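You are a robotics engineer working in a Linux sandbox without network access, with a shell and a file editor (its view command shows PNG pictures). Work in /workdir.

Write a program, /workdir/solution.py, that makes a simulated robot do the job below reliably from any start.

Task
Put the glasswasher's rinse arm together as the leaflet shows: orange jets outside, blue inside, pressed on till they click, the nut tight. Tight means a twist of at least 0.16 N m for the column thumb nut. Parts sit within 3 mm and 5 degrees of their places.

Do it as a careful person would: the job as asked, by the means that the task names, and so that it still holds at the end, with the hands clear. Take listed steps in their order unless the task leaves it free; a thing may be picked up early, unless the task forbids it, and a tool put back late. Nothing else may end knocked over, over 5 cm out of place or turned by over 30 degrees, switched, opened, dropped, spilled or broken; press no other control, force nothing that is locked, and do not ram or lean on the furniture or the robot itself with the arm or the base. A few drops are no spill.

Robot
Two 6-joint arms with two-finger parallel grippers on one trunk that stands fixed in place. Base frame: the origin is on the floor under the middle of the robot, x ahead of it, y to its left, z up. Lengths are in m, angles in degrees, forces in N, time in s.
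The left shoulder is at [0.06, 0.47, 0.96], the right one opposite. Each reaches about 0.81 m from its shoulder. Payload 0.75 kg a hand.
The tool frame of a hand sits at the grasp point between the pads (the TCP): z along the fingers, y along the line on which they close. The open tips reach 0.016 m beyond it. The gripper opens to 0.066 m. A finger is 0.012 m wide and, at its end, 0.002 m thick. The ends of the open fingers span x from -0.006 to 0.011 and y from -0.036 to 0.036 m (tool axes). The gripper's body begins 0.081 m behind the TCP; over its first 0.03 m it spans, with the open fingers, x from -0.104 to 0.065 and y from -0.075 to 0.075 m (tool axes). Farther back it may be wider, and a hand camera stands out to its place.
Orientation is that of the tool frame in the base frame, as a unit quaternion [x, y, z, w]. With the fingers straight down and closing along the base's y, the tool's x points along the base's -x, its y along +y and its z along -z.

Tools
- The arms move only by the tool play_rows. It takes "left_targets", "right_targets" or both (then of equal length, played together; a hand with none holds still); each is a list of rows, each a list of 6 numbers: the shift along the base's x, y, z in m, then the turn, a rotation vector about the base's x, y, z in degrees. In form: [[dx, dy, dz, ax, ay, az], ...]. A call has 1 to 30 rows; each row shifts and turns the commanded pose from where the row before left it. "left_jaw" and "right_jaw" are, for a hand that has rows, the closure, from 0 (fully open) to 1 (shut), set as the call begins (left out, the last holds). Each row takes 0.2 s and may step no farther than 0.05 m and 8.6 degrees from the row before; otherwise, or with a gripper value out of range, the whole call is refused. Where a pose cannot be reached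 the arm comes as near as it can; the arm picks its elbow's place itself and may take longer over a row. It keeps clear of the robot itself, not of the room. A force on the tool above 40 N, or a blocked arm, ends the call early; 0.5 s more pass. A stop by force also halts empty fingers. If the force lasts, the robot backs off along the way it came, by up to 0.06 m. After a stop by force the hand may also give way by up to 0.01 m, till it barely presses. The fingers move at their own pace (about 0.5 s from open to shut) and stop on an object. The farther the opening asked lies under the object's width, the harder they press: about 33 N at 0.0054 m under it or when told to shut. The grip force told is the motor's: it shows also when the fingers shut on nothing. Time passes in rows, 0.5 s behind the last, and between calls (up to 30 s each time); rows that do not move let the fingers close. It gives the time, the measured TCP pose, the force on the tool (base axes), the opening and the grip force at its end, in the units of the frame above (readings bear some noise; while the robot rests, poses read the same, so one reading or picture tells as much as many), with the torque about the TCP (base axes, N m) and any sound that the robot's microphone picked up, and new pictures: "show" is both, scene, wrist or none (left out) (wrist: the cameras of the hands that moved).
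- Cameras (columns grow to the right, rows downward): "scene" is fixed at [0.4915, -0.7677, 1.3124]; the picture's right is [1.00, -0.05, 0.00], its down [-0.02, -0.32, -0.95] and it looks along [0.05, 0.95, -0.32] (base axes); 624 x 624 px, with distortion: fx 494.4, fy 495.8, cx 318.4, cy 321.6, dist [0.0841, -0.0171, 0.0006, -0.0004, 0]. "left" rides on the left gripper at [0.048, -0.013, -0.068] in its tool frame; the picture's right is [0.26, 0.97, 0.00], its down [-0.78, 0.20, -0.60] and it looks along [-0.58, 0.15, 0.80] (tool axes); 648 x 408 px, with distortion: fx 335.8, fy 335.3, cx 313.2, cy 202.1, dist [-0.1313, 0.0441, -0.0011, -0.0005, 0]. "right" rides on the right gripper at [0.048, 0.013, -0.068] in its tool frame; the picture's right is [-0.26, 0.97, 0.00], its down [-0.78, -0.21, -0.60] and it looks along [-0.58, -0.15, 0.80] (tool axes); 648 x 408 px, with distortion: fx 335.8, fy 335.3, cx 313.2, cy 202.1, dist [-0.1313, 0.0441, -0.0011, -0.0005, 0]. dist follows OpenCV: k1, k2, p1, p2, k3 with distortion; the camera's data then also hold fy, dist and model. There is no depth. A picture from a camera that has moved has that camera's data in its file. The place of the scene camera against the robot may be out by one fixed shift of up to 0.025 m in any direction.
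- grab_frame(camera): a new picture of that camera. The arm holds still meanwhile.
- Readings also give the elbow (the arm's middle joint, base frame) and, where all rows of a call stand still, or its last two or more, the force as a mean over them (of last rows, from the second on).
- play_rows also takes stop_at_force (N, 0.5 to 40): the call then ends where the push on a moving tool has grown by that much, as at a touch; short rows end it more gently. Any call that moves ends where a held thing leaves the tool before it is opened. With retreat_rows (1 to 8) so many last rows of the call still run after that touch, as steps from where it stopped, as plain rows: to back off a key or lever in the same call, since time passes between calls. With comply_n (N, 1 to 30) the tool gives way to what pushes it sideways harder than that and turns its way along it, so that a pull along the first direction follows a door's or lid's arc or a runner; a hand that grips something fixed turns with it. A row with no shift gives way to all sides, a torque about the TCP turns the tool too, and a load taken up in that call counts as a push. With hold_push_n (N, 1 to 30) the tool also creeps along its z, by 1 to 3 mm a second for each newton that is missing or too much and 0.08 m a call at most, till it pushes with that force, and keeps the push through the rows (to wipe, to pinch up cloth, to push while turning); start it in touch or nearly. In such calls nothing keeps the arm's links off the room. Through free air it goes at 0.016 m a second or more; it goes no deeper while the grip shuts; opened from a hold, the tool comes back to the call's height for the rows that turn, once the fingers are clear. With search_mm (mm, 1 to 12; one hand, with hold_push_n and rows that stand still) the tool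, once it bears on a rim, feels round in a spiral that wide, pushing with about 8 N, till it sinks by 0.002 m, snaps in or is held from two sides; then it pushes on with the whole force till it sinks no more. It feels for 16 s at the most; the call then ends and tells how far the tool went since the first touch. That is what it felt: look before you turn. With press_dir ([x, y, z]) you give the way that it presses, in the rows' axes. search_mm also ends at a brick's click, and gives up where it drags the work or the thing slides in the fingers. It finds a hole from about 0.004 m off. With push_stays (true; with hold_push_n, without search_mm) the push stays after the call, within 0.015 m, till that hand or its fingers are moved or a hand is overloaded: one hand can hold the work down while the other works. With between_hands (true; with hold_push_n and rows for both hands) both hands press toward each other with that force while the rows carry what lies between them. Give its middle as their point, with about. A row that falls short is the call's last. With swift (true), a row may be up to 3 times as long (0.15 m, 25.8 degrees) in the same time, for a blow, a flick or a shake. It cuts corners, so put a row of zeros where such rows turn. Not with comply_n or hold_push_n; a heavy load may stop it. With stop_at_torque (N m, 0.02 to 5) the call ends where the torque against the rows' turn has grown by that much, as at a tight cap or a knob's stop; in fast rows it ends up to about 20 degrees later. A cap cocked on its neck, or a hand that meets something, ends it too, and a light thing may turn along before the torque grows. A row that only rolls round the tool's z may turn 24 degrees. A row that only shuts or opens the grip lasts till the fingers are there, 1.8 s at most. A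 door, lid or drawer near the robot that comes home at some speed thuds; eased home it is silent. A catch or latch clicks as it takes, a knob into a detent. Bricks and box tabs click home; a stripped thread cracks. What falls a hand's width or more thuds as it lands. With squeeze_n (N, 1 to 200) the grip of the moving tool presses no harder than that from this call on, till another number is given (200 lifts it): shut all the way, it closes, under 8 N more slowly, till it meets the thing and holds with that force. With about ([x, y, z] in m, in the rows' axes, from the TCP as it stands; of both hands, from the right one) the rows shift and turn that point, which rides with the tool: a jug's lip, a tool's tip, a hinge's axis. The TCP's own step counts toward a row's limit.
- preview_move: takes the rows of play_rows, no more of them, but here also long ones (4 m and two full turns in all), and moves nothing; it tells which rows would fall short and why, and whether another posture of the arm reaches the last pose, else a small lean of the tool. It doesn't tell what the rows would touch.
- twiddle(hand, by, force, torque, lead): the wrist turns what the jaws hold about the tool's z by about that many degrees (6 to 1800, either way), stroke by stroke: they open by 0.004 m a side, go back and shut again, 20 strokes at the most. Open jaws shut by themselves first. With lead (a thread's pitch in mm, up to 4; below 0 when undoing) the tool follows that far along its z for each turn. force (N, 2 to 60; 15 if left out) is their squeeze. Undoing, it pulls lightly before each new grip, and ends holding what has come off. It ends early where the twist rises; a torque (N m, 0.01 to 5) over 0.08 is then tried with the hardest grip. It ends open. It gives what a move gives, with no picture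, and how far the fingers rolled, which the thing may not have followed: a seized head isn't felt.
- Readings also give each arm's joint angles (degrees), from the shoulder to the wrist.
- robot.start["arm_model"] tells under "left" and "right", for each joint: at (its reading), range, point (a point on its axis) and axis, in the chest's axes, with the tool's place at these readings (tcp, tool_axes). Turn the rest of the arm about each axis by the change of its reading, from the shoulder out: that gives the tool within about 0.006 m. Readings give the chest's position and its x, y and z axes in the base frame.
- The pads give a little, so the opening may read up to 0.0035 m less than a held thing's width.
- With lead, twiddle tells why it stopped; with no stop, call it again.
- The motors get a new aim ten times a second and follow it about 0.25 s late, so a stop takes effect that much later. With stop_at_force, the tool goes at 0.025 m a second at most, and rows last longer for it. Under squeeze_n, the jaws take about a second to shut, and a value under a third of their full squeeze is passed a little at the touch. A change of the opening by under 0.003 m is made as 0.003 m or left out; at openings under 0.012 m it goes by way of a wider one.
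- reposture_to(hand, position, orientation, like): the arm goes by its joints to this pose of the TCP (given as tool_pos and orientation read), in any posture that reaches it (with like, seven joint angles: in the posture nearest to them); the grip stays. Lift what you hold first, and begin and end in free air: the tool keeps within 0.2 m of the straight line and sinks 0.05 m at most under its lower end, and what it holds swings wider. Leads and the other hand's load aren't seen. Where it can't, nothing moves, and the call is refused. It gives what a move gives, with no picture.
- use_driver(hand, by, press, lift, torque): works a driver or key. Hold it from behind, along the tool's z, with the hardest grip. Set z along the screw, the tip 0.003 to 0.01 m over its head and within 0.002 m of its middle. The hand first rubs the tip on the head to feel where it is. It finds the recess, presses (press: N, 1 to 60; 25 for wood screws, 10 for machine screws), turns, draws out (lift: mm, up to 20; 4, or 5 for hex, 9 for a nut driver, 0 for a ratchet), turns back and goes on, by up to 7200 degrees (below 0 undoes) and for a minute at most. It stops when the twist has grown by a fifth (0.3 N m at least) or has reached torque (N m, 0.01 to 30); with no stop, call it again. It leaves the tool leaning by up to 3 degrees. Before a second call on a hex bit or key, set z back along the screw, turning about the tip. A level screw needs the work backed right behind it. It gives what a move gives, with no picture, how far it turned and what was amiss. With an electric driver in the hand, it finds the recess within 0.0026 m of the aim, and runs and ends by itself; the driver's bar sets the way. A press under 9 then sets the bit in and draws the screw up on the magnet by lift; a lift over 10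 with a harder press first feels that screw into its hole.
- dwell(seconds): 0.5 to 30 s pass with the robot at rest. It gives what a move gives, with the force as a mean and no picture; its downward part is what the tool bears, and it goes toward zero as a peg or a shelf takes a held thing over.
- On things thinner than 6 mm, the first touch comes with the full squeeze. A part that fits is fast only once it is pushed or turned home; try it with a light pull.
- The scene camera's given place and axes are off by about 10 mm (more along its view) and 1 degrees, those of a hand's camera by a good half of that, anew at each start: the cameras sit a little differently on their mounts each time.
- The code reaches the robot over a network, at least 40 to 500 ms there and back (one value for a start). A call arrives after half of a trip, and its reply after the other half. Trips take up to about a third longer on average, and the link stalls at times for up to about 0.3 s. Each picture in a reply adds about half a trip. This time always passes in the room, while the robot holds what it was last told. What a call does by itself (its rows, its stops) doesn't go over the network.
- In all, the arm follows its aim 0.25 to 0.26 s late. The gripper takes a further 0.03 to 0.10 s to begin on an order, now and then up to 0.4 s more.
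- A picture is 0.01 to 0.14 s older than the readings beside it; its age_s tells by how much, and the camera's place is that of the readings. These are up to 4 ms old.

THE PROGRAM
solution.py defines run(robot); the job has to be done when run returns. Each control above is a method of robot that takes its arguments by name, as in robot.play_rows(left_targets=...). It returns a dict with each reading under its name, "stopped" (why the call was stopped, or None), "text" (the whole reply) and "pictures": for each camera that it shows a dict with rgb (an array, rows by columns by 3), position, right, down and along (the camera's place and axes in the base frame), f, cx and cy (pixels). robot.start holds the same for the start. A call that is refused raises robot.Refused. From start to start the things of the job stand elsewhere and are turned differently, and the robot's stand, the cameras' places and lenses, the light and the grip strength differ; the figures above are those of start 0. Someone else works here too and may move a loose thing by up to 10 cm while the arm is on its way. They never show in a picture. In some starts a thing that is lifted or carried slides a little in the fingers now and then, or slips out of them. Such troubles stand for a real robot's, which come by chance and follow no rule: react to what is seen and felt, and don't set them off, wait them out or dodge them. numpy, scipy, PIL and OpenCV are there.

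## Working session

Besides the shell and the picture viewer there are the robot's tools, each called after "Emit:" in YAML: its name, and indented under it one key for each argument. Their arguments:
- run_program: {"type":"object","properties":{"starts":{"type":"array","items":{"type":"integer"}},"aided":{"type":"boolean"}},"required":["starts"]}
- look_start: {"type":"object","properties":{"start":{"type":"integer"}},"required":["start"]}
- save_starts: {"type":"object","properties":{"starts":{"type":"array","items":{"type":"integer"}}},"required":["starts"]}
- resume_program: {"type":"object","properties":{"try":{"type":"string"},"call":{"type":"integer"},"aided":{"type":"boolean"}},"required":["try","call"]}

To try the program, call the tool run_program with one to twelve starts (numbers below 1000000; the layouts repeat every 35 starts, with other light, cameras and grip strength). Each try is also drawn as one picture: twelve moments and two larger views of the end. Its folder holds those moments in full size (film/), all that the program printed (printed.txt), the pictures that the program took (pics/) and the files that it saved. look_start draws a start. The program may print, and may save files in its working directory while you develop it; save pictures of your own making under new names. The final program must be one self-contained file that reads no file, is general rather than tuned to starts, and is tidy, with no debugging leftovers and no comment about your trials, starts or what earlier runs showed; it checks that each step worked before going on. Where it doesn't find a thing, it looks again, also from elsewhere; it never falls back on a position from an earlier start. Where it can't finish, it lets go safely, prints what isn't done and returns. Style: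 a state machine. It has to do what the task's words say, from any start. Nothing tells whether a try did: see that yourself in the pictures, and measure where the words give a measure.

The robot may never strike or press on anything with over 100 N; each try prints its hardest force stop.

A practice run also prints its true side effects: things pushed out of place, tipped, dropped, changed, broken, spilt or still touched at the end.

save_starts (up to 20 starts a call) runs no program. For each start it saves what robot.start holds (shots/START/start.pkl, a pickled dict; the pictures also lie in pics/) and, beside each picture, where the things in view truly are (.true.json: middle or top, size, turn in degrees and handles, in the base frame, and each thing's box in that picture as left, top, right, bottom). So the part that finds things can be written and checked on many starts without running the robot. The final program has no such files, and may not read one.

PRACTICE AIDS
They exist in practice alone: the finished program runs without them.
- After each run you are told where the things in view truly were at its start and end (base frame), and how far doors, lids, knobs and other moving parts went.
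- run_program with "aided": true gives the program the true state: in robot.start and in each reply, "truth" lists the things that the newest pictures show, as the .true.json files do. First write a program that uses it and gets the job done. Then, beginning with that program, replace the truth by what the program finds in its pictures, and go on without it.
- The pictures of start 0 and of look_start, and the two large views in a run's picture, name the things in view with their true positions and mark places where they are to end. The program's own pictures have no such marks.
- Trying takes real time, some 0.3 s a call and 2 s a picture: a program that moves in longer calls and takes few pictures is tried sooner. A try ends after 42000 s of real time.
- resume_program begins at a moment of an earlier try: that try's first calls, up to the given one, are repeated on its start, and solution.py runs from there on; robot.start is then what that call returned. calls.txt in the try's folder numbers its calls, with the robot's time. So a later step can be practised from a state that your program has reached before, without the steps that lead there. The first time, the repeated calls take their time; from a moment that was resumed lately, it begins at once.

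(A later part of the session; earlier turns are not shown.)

```bash
cd /workdir; cat src/40_calibration.py src/50_shapes.py
```

```text
# ------------------------------------------------------------------ self-calibration

TABLE = 0.9
BOARD_THICKNESS = 0.012
BOARD = TABLE + BOARD_THICKNESS
ERROR_SPREAD = np.r_[np.radians([1.0, 0.3, 0.3, 1.8, 1.8, 1.5]), [0.001] * 3, [0.006] * 3, [0.5 * DEG] * 3]

# One finger in tool axes, y counted outward from the inner face of its tip.
FINGER_TIP = np.array([[8.1, 0, 15.8], [-1.3, -0.1, 15.55], [8.5, 2.2, 15.2], [-1.3, 2.2, 15.2]]) * MM
FINGER_KNUCKLE = np.array([[19.1, 6.05, -39.2], [-21.66, 5.59, -40], [18.96, 25.41, -37.33], [-21, 25, -38]]) * MM
FINGER_ROOT = np.array([[28, 6.4, -48], [-25, 6.5, -49], [28, 28, -46], [-25, 28, -46],
                        [32, 8, -62], [-30, 8, -64], [32, 32, -62], [-30, 32, -62]]) * MM
FINGER_EDGES = [(FINGER_TIP[0], FINGER_TIP[1], np.linspace(0.15, 0.85, 8)),
                (FINGER_TIP[1], FINGER_KNUCKLE[1], np.linspace(0.04, 0.85, 20)),
                (np.array([7.92, 0.75, 18.46]) * MM, FINGER_KNUCKLE[2], np.linspace(0.09, 0.85, 20))]


def both_fingers(points, opening):
    return [(points + [0, opening / 2, 0]) * [1, sign, 1] for sign in (-1, 1)]


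def draw_fingers(mask, view, tool, opening):
    for piece in (np.vstack([FINGER_TIP, FINGER_KNUCKLE]), np.vstack([FINGER_KNUCKLE, FINGER_ROOT])):
        for corners in both_fingers(piece, opening):
            corners = carry(tool, corners)
            between = corners[:, None, None] + np.linspace(0, 1, 6)[:, None] * (corners - corners[:, None])[:, :, None]
            cv2.fillConvexPoly(mask, cv2.convexHull(np.round(view.project(between.reshape(-1, 3))).astype(np.int32)), 1)


def finger_mask(view, margin):
    mask = np.zeros(view.rgb.shape[:2], np.uint8)
    draw_fingers(mask, view, view.tool, view.opening)
    return cv2.dilate(mask, cv2.getStructuringElement(cv2.MORPH_ELLIPSE, (2 * margin + 1,) * 2))


def finger_outline(opening):
    """Points on the open fingers' outline in tool axes, and their neighbours along it."""
    return [np.vstack(both_fingers(np.vstack([a + (t[:, None] + ahead) * (b - a) for a, b, t in FINGER_EDGES]), opening))
            for ahead in (0, 0.01)]


def find_finger_edges(hand, views):
    """Where the open fingers' outline lies in a hand's pictures; moves the camera's mount to match it."""
    view = views[0]
    points, ahead = finger_outline(view.opening)
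    steady = np.median([v.rgb for v in views], axis=0).astype(np.float32)

    def outline(error, pts=points):
        return view.pixels(carry(inverse(nominal_mount(hand.side) @ frame(rot_of(error[3:]), error[:3])), pts))

    def normals(error):
        return unit(outline(error, ahead) - outline(error))[:, ::-1] * [-1, 1]

    soft = cv2.GaussianBlur(np.log(steady.mean(2) + 20), (0, 0), 3)
    slope = np.dstack([cv2.Sobel(soft, cv2.CV_32F, 1, 0), cv2.Sobel(soft, cv2.CV_32F, 0, 1)])
    shifts = np.array(list(itertools.product(np.arange(-16, 17, 1.5), np.arange(-16, 17, 1.5), range(-20, 21, 4)))) * MM
    local = carry(inverse(nominal_mount(hand.side)), points)
    normal = normals(np.zeros(6))
    scores = np.concatenate([np.abs((sample(slope, view.pixels(local - part[:, None])) * normal).sum(2)).sum(1)
                             for part in np.array_split(shifts, 8)])
    error = np.r_[shifts[scores.argmax()], 0, 0, 0]
    for reach in (12, 6, 3):
        uv, normal = outline(error), normals(error)
        strengths = np.median([edge_strengths(v.rgb.astype(np.float32), uv, normal, reach) for v in views], axis=0)
        offset, strength = nearest_edges(strengths, 0.7 * reach)
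        good = (strength > 5) & view.inside(uv, reach)
        found = uv + offset[:, None] * normal
        error = least_squares(lambda e: np.r_[((outline(e) - found) * normal).sum(1)[good], e / ERROR_SPREAD[9:]],
                              error, loss='soft_l1', f_scale=0.5, x_scale=MM).x
    hand.set_errors(np.r_[hand.errors[:9], error])
    return lambda e: ((outline(e) - found) * normal).sum(1)[good]


def surface_classes(rgb):
    """Masks of what has the colour of the green board and of the wooden top."""
    hue, saturation, value = cv2.split(cv2.cvtColor(cv2.GaussianBlur(rgb, (0, 0), 1.0), cv2.COLOR_RGB2HSV))
    green = (hue >= 55) & (hue <= 100) & (saturation >= 35) & (value >= 35)
    wood = (hue >= 6) & (hue <= 32) & (saturation >= 45) & (saturation <= 175) & (value >= 70)
    return green, wood


def top_down(view, xs, ys, height):
    """The pixel that shows each point of a level grid, and whether it lies in the picture."""
    grid = np.stack([*np.meshgrid(xs, ys, indexing='ij'), np.full((len(xs), len(ys)), height)], -1).astype(np.float32)
    local = (grid - view.eye.astype(np.float32)) @ view.camera[:3, :3].astype(np.float32)
    uv = view.pixels(local).astype(np.float32)
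    return uv, view.inside(uv) & (local[..., 2] > 0.02)


def surface_features(view):
    """Marks in the grain of the board and the top: their rays, heights, rough places and descriptors."""
    pitch, height = 0.9 * MM, (TABLE + BOARD) / 2
    middle = view.on_plane([view.size / 2], height)[0]
    xs, ys = (middle[k] + np.arange(-0.27, 0.27, pitch) for k in (0, 1))
    uv, seen = top_down(view, xs, ys, height)
    seen &= sample(finger_mask(view, 6), uv) == 0
    rgb = sample(view.rgb, uv)
    green, wood = (cv2.erode((m & seen).astype(np.uint8), np.ones((9, 9))) for m in surface_classes(rgb))
    usable = (green | wood).astype(np.float32)
    light = np.log(rgb.mean(2, dtype=np.float32) + 10)
    around = cv2.GaussianBlur(light * usable, (0, 0), 8) / (cv2.GaussianBlur(usable, (0, 0), 8) + 1e-4)
    grain = (128 + 127 * np.tanh(cv2.GaussianBlur((light - around) * usable, (0, 0), 0.6) * 14)).astype(np.uint8)
    sift = cv2.SIFT_create(contrastThreshold=0.012, edgeThreshold=14)
    marks = {k.pt: k for k in sift.detect(grain, cv2.erode(green | wood, np.ones((5, 5)))) if k.size < 16}
    marks = sorted(marks.values(), key=lambda k: -k.response * k.size)[:1100]
    if len(marks) < 10:
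        return None
    for k in marks:
        k.angle = 0
    marks, descriptors = sift.compute(grain, marks)
    at = np.array([k.pt for k in marks])
    places = np.c_[xs[0] + at[:, 1] * pitch, ys[0] + at[:, 0] * pitch, np.full(len(at), height)]
    heights = np.where(green[tuple(np.round(at[:, ::-1]).astype(int).T)], BOARD, TABLE)
    return (places - view.eye) @ view.camera[:3, :3], heights, descriptors


def drop_to(camera, rays, heights):
    world = np.einsum('...ij,...j->...i', camera[..., :3, :3], rays)
    return camera[..., :3, 3] + world * ((heights - camera[..., 2, 3]) / world[..., 2])[..., None]


def match_features(views, features, gate):
    """Pairs of marks that show the same spot: both views' numbers, both rays and the spot's height."""
    places = [f and drop_to(v.camera, f[0], f[1])[:, :2].astype(np.float32) for v, f in zip(views, features)]
    matches = []
    for a, b in itertools.combinations([k for k, f in enumerate(features) if f], 2):
        (rays_a, heights_a, marks_a), (rays_b, heights_b, marks_b) = features[a], features[b]
        apart = np.hypot(*(places[a][:, None, k] - places[b][:, k] for k in (0, 1)))
        cost = (marks_a ** 2).sum(1)[:, None] + (marks_b ** 2).sum(1) - 2 * marks_a @ marks_b.T
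        cost[(apart > 0.05) | (heights_a[:, None] != heights_b)] = 1e9
        best, two = cost.argmin(1), np.partition(cost, 1, axis=1)[:, :2]
        rows = np.arange(len(best))
        keep = (two[:, 0] < 0.75 * two[:, 1]) & (two[:, 0] < 320 ** 2) & (cost.argmin(0)[best] == rows)
        ia = rows[keep & (apart[rows, best] < gate)]
        if len(ia) >= 8:
            agree = cv2.estimateAffine2D(places[a][ia] / MM, places[b][best[ia]] / MM, ransacReprojThreshold=3)[1]
            ia = ia[agree.ravel() > 0]
        if len(ia) >= 8:
            matches.append((np.full(len(ia), a), np.full(len(ia), b), rays_a[ia], rays_b[best[ia]], heights_a[ia]))
    return [np.concatenate(column) for column in zip(*matches)]


def calibrate(hands, views):
    """Finds the joints' offsets and the cameras' mounts from overlapping pictures of the level top and board.

    Returns how well the pictures then agree (pixels) and how many matched marks the worse-off hand has.
    """
    finger_misfits = [find_finger_edges(h, [v for v in views if v.hand is h]) for h in hands]
    for view in views:
        view.locate()
    features = [surface_features(v) for v in views]

    def adopt(x):
        for k, hand in enumerate(hands):
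            hand.set_errors(x[15 * k:15 * k + 15] + x[-1] * np.eye(15)[8])
        for v in views:
            v.locate()

    def transfer(x):
        adopt(x)
        cameras = np.array([v.camera for v in views])
        spot = drop_to(cameras[first], first_rays, heights)
        local = np.einsum('nji,nj->ni', cameras[second, :3, :3], spot - cameras[second, :3, 3])
        return (local[:, :2] / local[:, 2:] - second_rays[:, :2] / second_rays[:, 2:]) * views[0].focal

    def residuals(x):
        fingers = [misfit(x[15 * k + 9:15 * k + 15]) / 0.5 for k, misfit in enumerate(finger_misfits)]
        return np.r_[(transfer(x) * weights[:, None]).ravel(), np.concatenate(fingers), x / spread]

    spread = np.r_[ERROR_SPREAD, ERROR_SPREAD, 0.01]
    x = np.r_[hands[0].errors, hands[1].errors, 0]
    misfit = np.zeros(0)
    for gate, scales in ((0.05, (20, 8, 4, 2)), (0.008, (2, 1.2, 1.0))):
        matches = match_features(views, features, gate)
        if not matches:
            return math.inf, 0
        first, second, first_rays, second_rays, heights = matches
        for scale in scales:
            misfit = np.linalg.norm(transfer(x), axis=1)
            weights = 1 / np.hypot(1, misfit / scale) / max(1.2, scale / 2)
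            x = newton_step(residuals, x, spread / 1000)
        misfit = np.linalg.norm(transfer(x), axis=1)
    counts = [sum(views[a].hand is h or views[b].hand is h for a, b in zip(first, second)) for h in hands]
    return float(np.median(misfit)), min(counts)


# ------------------------------------------------------------------ the parts' shapes

SOFT = 'soft'


class Turned:
    """A round piece, from the (radius, height) corners of its section in mm; a third entry marks a soft corner."""

    def __init__(self, corners, x=0.0):
        self.corners = np.array([c[:2] for c in corners], float) * MM
        self.sharp = [c[0] > 0 and len(c) == 2 for c in corners]
        self.origin = np.array([x, 0, 0])
        self.radius = self.corners[:, 0].max()
        self.low, self.high = self.corners[:, 1].min(), self.corners[:, 1].max()
        self.grain = 0.1 * MM
        self.first = np.array([-8 * self.grain, self.low - 8 * self.grain])
        cells = np.round((self.corners - self.first) / self.grain).astype(np.int32)
        cells[self.corners[:, 0] == 0, 0] = 0
        section = cv2.fillPoly(np.zeros(cells.max(0)[::-1] + 9, np.uint8), [cells], 1)
        self.core = cv2.erode(section, np.ones((5, 5))) > 0

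    def contains(self, points):
        p = points - self.origin
        column = np.minimum((np.hypot(p[..., 0], p[..., 1]) - self.first[0]) / self.grain, self.core.shape[1] - 1)
        row = np.clip((p[..., 2] - self.first[1]) / self.grain, 0, self.core.shape[0] - 1)
        return self.core[row.astype(int), column.astype(int)]

    def rim(self, radius, height, count):
        angles = (np.arange(count) + 0.5) * 2 * math.pi / count
        c, s = np.cos(angles), np.sin(angles)
        return np.c_[radius * c, radius * s, np.full(count, height)] + self.origin, np.c_[-s, c, 0 * c]

    def edges(self, eye):
        """Points and tangents along the rims and along the flanks as seen from the eye."""
        found = [self.rim(r, z, int(np.clip(r / (0.45 * MM), 14, 56)))
                 for (r, z), sharp in zip(self.corners, self.sharp) if sharp]
        ex, ey, ez = eye - self.origin
        for (r0, z0), (r1, z1) in zip(self.corners, self.corners[1:]):
            if z1 - z0 < 1.5 * MM:
                continue
            cosine = (r0 + (r1 - r0) / (z1 - z0) * (ez - z0)) / max(math.hypot(ex, ey), 1e-6)
            for sign in (-1, 1) if abs(cosine) < 1 else ():
                out = level(math.atan2(ey, ex) + sign * math.acos(cosine))
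                found.append(line_points(out * r0 + UP * z0 + self.origin, out * r1 + UP * z1 + self.origin, 2 * MM))
        return found

    def skin(self):
        return np.vstack([self.rim(r, z, 20)[0] for r, z in self.corners])


class Bar:
    """A flat piece, from the corners of its convex outline and its bottom and top, all in mm."""

    def __init__(self, outline, low, high):
        self.outline, self.low, self.high = np.array(outline, float) * MM, low * MM, high * MM
        self.outward = unit(np.roll(self.outline, -1, 0) - self.outline)[:, ::-1] * [1, -1]

    def contains(self, points):
        beyond = points[..., :2] @ self.outward.T - (self.outward * self.outline).sum(1)
        return (beyond.max(-1) < -0.3 * MM) & (points[..., 2] > self.low + 0.3 * MM) & (points[..., 2] < self.high - 0.3 * MM)

    def edges(self, eye):
        return [line_points(np.r_[a, z], np.r_[b, z], 5 * MM) for z in (self.low, self.high)
                for a, b in zip(self.outline, np.roll(self.outline, -1, 0))]

    def skin(self):
        return np.vstack([points for points, _ in self.edges(None)])


def line_points(a, b, spacing):
    count = int(np.clip(np.linalg.norm(b - a) / spacing, 2, 40))
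    return a + ((np.arange(count) + 0.5) / count)[:, None] * (b - a), np.tile(unit(b - a), (count, 1))


class Shape:
    """A part's pieces, about its middle, with z along its axis."""

    def __init__(self, *pieces):
        self.pieces = pieces
        self.skin = np.vstack([piece.skin() for piece in pieces])
        self.low, self.high = self.skin[:, 2].min(), self.skin[:, 2].max()
        self.radius = np.hypot(self.skin[:, 0], self.skin[:, 1]).max()

    def hides(self, points, eye):
        """Which of these points (in the part's axes) the part hides from the eye."""
        steps = np.r_[0.6, 1.2, 2, 3, 4.5, 6, 8, 10:50:3, 50:130:6] * MM
        along = points[:, None] + unit(eye - points)[:, None] * steps[:, None]
        return np.any([piece.contains(along).any(1) for piece in self.pieces], 0)

    def edges(self, eye):
        return [np.vstack(column) for column in zip(*(edge for piece in self.pieces for edge in piece.edges(eye)))]


def washer(radius, bore, height):
    return Shape(Turned([(bore, -height / 2), (radius, -height / 2), (radius, height / 2), (bore, height / 2)]))


COLUMN = Shape(Turned([(0, 0), (64, 0, SOFT), (63.7, 11), (24, 11.3, SOFT), (20, 18, SOFT), (20, 34.3), (7, 34.3, SOFT),
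                       (7, 80.5, SOFT), (4, 84.4, SOFT), (4, 95.8, SOFT), (3.1, 97), (0, 97)]))
RING = washer(17, 7.45, 11.4)
COLLAR = washer(12.9, 7.5, 9.7)
NUT = Shape(Turned([(4.3, -7.5, SOFT), (10, -7.5, SOFT), (10, -3.4, SOFT), (14.8, -3.4), (14.8, 7.5), (4.3, 7.5)]))
JET = Shape(Turned([(0, 0), (4, 0, SOFT), (4.2, -10), (7.9, -10), (8, 5, SOFT), (4.5, 10), (0, 10)]))
SPIGOTS = (-0.127, -0.066, 0.066, 0.127)
ARM = Shape(Turned([(7.5, 0, SOFT), (21, 0), (21, 26.5), (7.5, 26.5)]),
            Bar([(-145, -7), (-138, -13), (138, -13), (145, -7), (145, 7), (138, 13), (-138, 13), (-145, 7)], 1, 18),
            *(Turned([(0, 18), (3.85, 18), (3.85, 25.3, SOFT), (2.4, 27), (0, 27)], x) for x in SPIGOTS))


# ------------------------------------------------------------------ fitting a shape to pictures

def freedom(shift, tilt=0.0, turn=0.0, rise=None, axes=np.eye(3)):
    """The spreads of a pose along and about some axes, as columns of steps: sideways, tilting, turning, rising."""
    spreads = [shift, shift, shift if rise is None else rise, tilt, tilt, turn]
    return (np.kron(np.eye(2), axes) * spreads)[:, np.nonzero(spreads)[0]]


def seen_edges(shape, pose, view, others=()):
    """The shape's edges that the view shows: their points (part axes), pixels and normals in the picture."""
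    eye = carry(inverse(pose), view.eye)
    points, tangents = shape.edges(eye)
    uv = view.project(carry(pose, points))
    keep = view.inside(uv, 3) & (sample(view.hidden, uv) == 0)
    keep[keep] = ~shape.hides(points[keep], eye)
    for other, other_pose in others:
        into = inverse(other_pose)
        keep[keep] = ~other.hides(carry(into @ pose, points[keep]), carry(into, view.eye))
    points, uv = points[keep], uv[keep]
    return points, uv, unit(view.project(carry(pose, points + 1e-4 * tangents[keep])) - uv)[:, ::-1] * [-1, 1]


def slide(shape, guess, views, radius, others=()):
    """The guess, slid on the level by up to radius to where the shape's edges best match the pictures."""
    pitch = 2.5 * min(np.linalg.norm(v.eye - guess[:3, 3]) / v.focal[0] for v in views)
    line = np.arange(-round(radius / pitch), round(radius / pitch) + 1) * pitch
    shifts = np.array([(x, y, 0) for x in line for y in line if math.hypot(x, y) <= radius + pitch])
    scores = np.zeros(len(shifts))
    for view in views:
        points, uv, normals = seen_edges(shape, guess, view, others)
        keep = slice(None, None, len(points) // 120 + 1)
        doubled = np.c_[normals[keep, 0] ** 2 - normals[keep, 1] ** 2, 2 * normals[keep, 0] * normals[keep, 1]]
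        if len(points):
            moved = view.project(carry(guess, points[keep]).astype(np.float32) + shifts[:, None].astype(np.float32))
            scores += ((sample(view.grain, moved) * doubled).sum(2) * view.inside(moved)).sum(1)
    return shifted(guess, shifts[(scores - np.linalg.norm(shifts, axis=1) / radius).argmax()])


class Fit:
    """A shape's pose that best matches the edges in some views, starting from a guess with given freedom."""

    def __init__(self, shape, guess, free, views, others=(), reaches=(12, 8, 5, 3, 3)):
        self.shape, self.guess, self.free, self.views, self.others = shape, guess, free, views, others
        self.x = np.zeros(free.shape[1])
        self.score, self.count, self.doubt = 0.0, 0, np.full(6, np.inf)
        for reach in reaches:
            if not self.improve(reach):
                return
        self.judge()

    @property
    def pose(self):
        return nudged(self.guess, self.free @ self.x)

    def matches(self, reach):
        pose = self.pose
        for view in self.views:
            points, uv, normals = seen_edges(self.shape, pose, view, self.others)
            if len(points):
                offsets, strengths = nearest_edges(edge_strengths(view.tones, uv, normals, reach + 1), 0.6 * reach)
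                yield view, points, uv + offsets[:, None] * normals, normals, offsets, strengths

    def improve(self, reach):
        matches = list(self.matches(reach))
        if not matches:
            return False

        def misfits(x):
            pose = nudged(self.guess, self.free @ x)
            return np.concatenate([((view.project(carry(pose, points)) - found) * normals).sum(1)
                                   for view, points, found, normals, _, _ in matches])

        value, slopes = slopes_of(misfits, self.x, np.full(len(self.x), 1e-3))
        trust = np.concatenate([np.clip((m[5] - 3) / 15, 0, 1) for m in matches])
        scale, step = 0.25 * reach, np.zeros(len(self.x))
        for widen in (3, 2, 1.4, 1, 1):
            weights = trust / (1 + ((value + slopes @ step) / (scale * widen)) ** 2) ** 2 / (2 * scale) ** 2
            normal = slopes.T @ (slopes * weights[:, None]) + np.eye(len(step))
            step = -np.linalg.solve(normal, slopes.T @ (weights * value) + self.x)
        self.x = self.x + step
        self.doubt = np.sqrt(np.diag(self.free @ np.linalg.inv(normal) @ self.free.T))
        return True

    def judge(self):
        """The score is the share of the shape's visible edges that the pictures bear out."""
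        support = [np.clip((m[5] - 3) / 10, 0, 1) * np.exp(-0.5 * (m[4] / 1.2) ** 2) for m in self.matches(3)]
        self.count = sum(map(len, support))
        self.score = float(sum(s.sum() for s in support) / (self.count + 5))
```

```bash
cd /workdir; cat dev/exp.py; cat solution.py; cat dev/build.py
```

```text
"""helpers for experiments"""
import os; os.environ['OPENBLAS_NUM_THREADS']='1'
import sys,time,pickle,glob,hashlib; sys.path.insert(0,'/workdir/dev')
from lib import *; from rec import Rec,load
np.set_printoptions(precision=2,suppress=True,linewidth=190)
SURVEY = [((0.38, 0.42, 1.07, 20, -5, -10), (0.30, 0.04, 1.07, -30, -15, 15)),
          ((0.46, 0.34, 1.07, 50, -20, -15), (0.42, -0.04, 1.07, 0, 10, 15)),
          ((0.46, 0.22, 1.07, 80, -5, -15), (0.42, -0.20, 1.10, -40, 0, 5)),
          ((0.52, 0.28, 1.10, -20, 10, 5), (0.46, -0.16, 1.07, 60, -5, -15)),
          ((0.38, 0.32, 1.10, -10, -15, -15), (0.34, -0.14, 1.07, 60, -10, 0)),
          ((0.46, 0.28, 1.10, -90, -20, 15), (0.36, -0.26, 1.07, 100, -20, -5)),
          ((0.38, 0.08, 1.07, -70, 10, 5), (0.52, -0.32, 1.07, 50, -10, -5)),
          ((0.38, 0.14, 1.07, -10, -15, -5), (0.36, -0.30, 1.07, 20, -10, 15))]
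def P(p,yaw=0,pitch=0,roll=0): return frame(attitude(*np.radians([yaw,pitch,roll])),p)
def startno():
    try: return int(os.getcwd().split('start')[-1].split('_')[0])
    except Exception: return -1
def key(r): return f"{startno()}_{r['clock']}"
def find_ck(r):
    fs=glob.glob(f'/workdir/ck/{startno()}_*.pkl'); return min(fs,key=lambda f:abs(float(f[:-4].split('_')[-1])-r['clock']))
LOG=None
def f1(v,n=1): return '['+' '.join(f'{x:.{n}f}' for x in np.ravel(v))+']'
def log(*a):
    global LOG
    if LOG is None: LOG=open('log.txt','w')
    print(*a,file=LOG,flush=True)
class X:
    def __init__(s,robot):
        s.rig=Rig(robot); s.L,s.R=s.rig.hands.values(); s.truth={}; s.views=[]
    def note(s):
        for t in s.rig.reply.get('truth',[]) or []:
            n=t['name']
            if n=='rinse jet':
                J=s.truth.setdefault(n,[]); J[:]=[j for j in J if np.linalg.norm(np.subtract(j['centre'],t['centre']))>0.012]+[t]
            else: s.truth[n]=t
    def survey(s):
        H=[s.L,s.R]; V=[]
        for pair in SURVEY:
            s.rig.follow({h:h.path_by_joints(h.joints_for(P(p[:3],*p[3:]))) for h,p in zip(H,pair)},rest=2,look=True)
            V+=[s.rig.view(h) for h in H]; s.note()
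        t=time.time(); log('calib',calibrate(H,V),time.time()-t,s.rig.reply['clock'])
        for h in H: log('   ',h.errors*np.r_[[57.3]*6,[1000]*6,[57.3]*3])
        s.ck('survey')
    def ck(s,tag):
        os.makedirs('/workdir/ck',exist_ok=True); r=s.rig.robot; s.rig.robot=None; rep=s.rig.reply; s.rig.reply=None; v=s.views; s.views=[]
        pickle.dump((tag,s),open(f'/workdir/ck/{key(rep)}.pkl','wb')); pickle.dump((tag,s),open(f'ck_{tag}.pkl','wb')); s.rig.robot=r; s.rig.reply=rep; s.views=v
        log('CK',tag,'call',r.n,'clock',rep['clock'])
    def go(s,h,T,look=False,rest=0,**o):
        q=h.joints_for(T)
        if q is None: log('UNREACH',h.side,T[:3,3]); return None
        s.rig.follow({h:h.path_by_joints(q)},rest=rest or 2*look,look=look,**o); return s.after(h,T,look)
    def line(s,h,T,look=False,rest=0,speed=0.06,**o):
        p=h.path_straight(T,speed=speed)
        if p is None: log('UNREACH',h.side,T[:3,3]); return None
        s.rig.follow({h:p},rest=rest or 2*look,look=look,**o); return s.after(h,T,look)
    def jaw(s,h,w,look=False,rest=3,**o):
        s.rig.play({h:[]},openings={h:w},rest=rest,look=look,**o); return s.after(h,h.pose,look)
    def after(s,h,T,look):
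        r=s.rig.reply; e=step_between(T,h.pose)*np.r_[[1000]*3,[57.3]*3]
        log(s.rig.robot.n,r['clock'],h.side[0],f1(h.pose[:3,3]*1000),'e',f1(e),'F',f1(h.force,0),'w',round(h.opening*1000,1),round(h.grip_force),r['stopped'] or '',extra(r))
        if look:
            s.note(); v=s.rig.view(h); s.views.append(v); return v
        return True
    def tr(s,*names):
        for t in s.rig.reply.get('truth',[]) or []:
            if any(t['name'].endswith(n) for n in names): log('     TRUTH',t['name'],t['centre'],t['yaw'],t['tilt'],t['foot_top_z'])
    def tpose(s,name,dz=0):
        t=s.truth[name]; return frame(rot_z(t['yaw']*DEG),np.array(t['centre'])+[0,0,dz])
    def fit(s,sh,guess,v,free,search=0.012,others=(),tag=''):
        import ov
        g=slide(sh,guess,[v],search,others) if search else guess
        f=Fit(sh,g,free,[v],others,reaches=(6,4,3,3) if search else (12,8,5,3,3)); log('     fit',tag,f1(f.pose[:3,3]*1000),f1(f.pose[:3,2]*57.3),round(f.score,2),f.count,f1(f.doubt*np.r_[[1000]*3,[57.3]*3]))
        cv2.imwrite(f'fit{s.rig.robot.n:03d}{tag}.png',ov.label(ov.overlay(v,[(sh,f.pose)]+list(others)),f'{s.rig.robot.n}{tag}')); return f.pose
    def held(s,h,sh,rel,v,tag='held'):
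        fr=np.kron(np.eye(2),v.tool[:3,:3])*[.002,.0005,.002,.02,.06,.02]
        T=s.fit(sh,v.tool@rel,v,fr,0,tag=tag); r=inverse(v.tool)@T; log('     in hand',f1(r[:3,3]*1000),f1(r[:3,2]*57.3),'change',f1(step_between(rel,r)*np.r_[[1000]*3,[57.3]*3])); return r
    def settle(s,h,T,tol=0.001,n=4,point=np.zeros(3),**o):
        for i in range(n):
            e=carry(h.pose,point)-carry(T,point)
            if np.hypot(*e[:2])<tol and abs(e[2])<2*tol: break
            q=h.joints_for(T); h.rig.play({h:[h.command+0.9*(q-h.q)]},rest=1); s.after(h,T,False)
    def txt(s): log('     TEXT',[l for l in s.rig.reply['text'].split('\n') if not l.startswith(('left','right','chest','clock'))])
def grasp(T,yaw,pitch,off):
    """tool pose with the point T[:3,3] at tool offset off (mm)"""
    M=P(T,yaw,pitch); return shifted(M,-M[:3,:3]@(np.array(off)*MM))
def extra(r):
    return {k:v for k,v in r.items() if not k.startswith(('left','right','chest')) and k not in('stops so far','clock','stopped','text','pictures','truth')} or ''
def begin(robot):
    robot=Rec(robot)
    if robot.start['clock']>0:
        tag,x=pickle.load(open(find_ck(robot.start),'rb')); x.rig.robot=robot; x.rig.reply=robot.start; return x,tag
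    x=X(robot); x.survey(); return x,'survey'
def jet_pose(t):
    if t['tilt']<45: return frame(None,t['centre'])
    return frame(rot_z((t['yaw']-90)*DEG)@rot_y(math.pi/2),t['centre'])
def near_jet(x,p): return min(x.truth['rinse jet'][::-1],key=lambda j:round(np.linalg.norm(np.subtract(j['centre'][:2],p[:2])),1))
def upright(rel,yaw,pitch,point):
    Rw=attitude(yaw*DEG,pitch*DEG); Rw=turn_onto(Rw@rel[:3,2],UP)@Rw; return frame(Rw,point-Rw@rel[:3,3])
def push_cmd(h,F,point):
    return LAG_PER_TORQUE*(jacobian(h.side,h.q,point)[:3].T@np.array(F,float))
import sys; sys.path.insert(0,'/workdir/dev')
from exp import *
def run(robot):
    x,tag=begin(robot); rig=x.rig; L,R=x.L,x.R; robot=rig.robot; C=x.C
    x.go(L,P([0.40,0.36,1.08],-95,20),look=True)
    J=jet_pose(near_jet(x,[0.433,0.347])); yaw=math.degrees(heading(-J[:3,2]))
    v=x.go(L,grasp(J[:3,3]+[0,0,0.03],yaw,25,[3,0,12]),look=True); J=x.fit(JET,jet_pose(near_jet(x,J[:3,3])),v,freedom(0.004,rise=0.002,turn=0.1),tag='jet'); yaw=math.degrees(heading(-J[:3,2]))
    G=grasp(J[:3,3]+[0,0,0.0],yaw,48,[5,0,10]); x.jaw(L,0.036)
    v=x.line(L,shifted(G,[0,0,0.012]),look=True); J=x.fit(JET,J,v,freedom(0.004,rise=0.002,turn=0.1),tag='jet'); yaw=math.degrees(heading(-J[:3,2])); G=grasp(J[:3,3],yaw,48,[5,0,10])
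    x.line(L,G,speed=0.02); x.settle(L,G,0.0012,2); rel=inverse(L.pose)@J; rel[1,3]=0; v=x.jaw(L,0,look=True,rest=5); rel=x.held(L,JET,rel,v)
    v=x.line(L,shifted(G,[0,0,0.14]),look=True); rel=x.held(L,JET,rel,v); x.rel=rel
    A=frame(rot_z(96*DEG),C[:3,3]+[0,0,0.049])
    for yw in range(0,360,20):
        q=L.joints_for(upright(rel,yw,-42,carry(A,[0.127,0,0.05]))); log(yw,None if q is None else f1(np.degrees(q),0))
    yw=90
    v=x.go(L,upright(rel,yw,-42,carry(A,[0.127,0,0.1])),look=True); rel=x.held(L,JET,rel,v)
    v=x.line(L,upright(rel,yw,-42,carry(A,[0.127,0,0.05])-0.02*level(yw*DEG)),look=True); rel=x.held(L,JET,rel,v)
    A=x.fit(ARM,A,v,freedom(0.003,rise=0.002,turn=0.02),others=[(JET,v.tool@rel)],tag='arm'); x.tr('arm','jet')
    T=lambda z:upright(rel,yw,-42,carry(A,[0.127,0,z+0.01]))
    x.line(L,T(0.032)); x.settle(L,T(0.032),0.0008); x.A=A; x.rel=rel; x.ck('hover')
    v=x.line(L,T(0.023),look=True,speed=0.015); x.held(L,JET,rel,v); x.tr('arm','jet','column')
    c0=L.command.copy()
    for F in (3,6,9,12,15,18,22):
        rig.play({L:[c0+push_cmd(L,[0,0,-F],rel[:3,3])]},rest=2,look=True); log('F',F); v=x.after(L,T(0.018),True); x.held(L,JET,rel,v); x.tr('arm','jet','column'); x.txt()
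        if 'click' in rig.reply['text'] or max(t['tilt'] for t in rig.reply['truth'] if t['name'] in('rinse arm','rinse column'))>4: break
    rig.play({L:[c0]},rest=2); x.jaw(L,0.03,look=True); x.line(L,shifted(L.pose,[0,0,0.04]),look=True); x.tr('arm','jet','column'); x.ck('jet1')
import glob,sys
src=''.join(open(f).read() for f in sorted(glob.glob('/workdir/src/*.py'))).rstrip()+'\n'
open('/workdir/dev/lib.py','w').write(src)
if 'final' in sys.argv: open('/workdir/solution.py','w').write(src)
```

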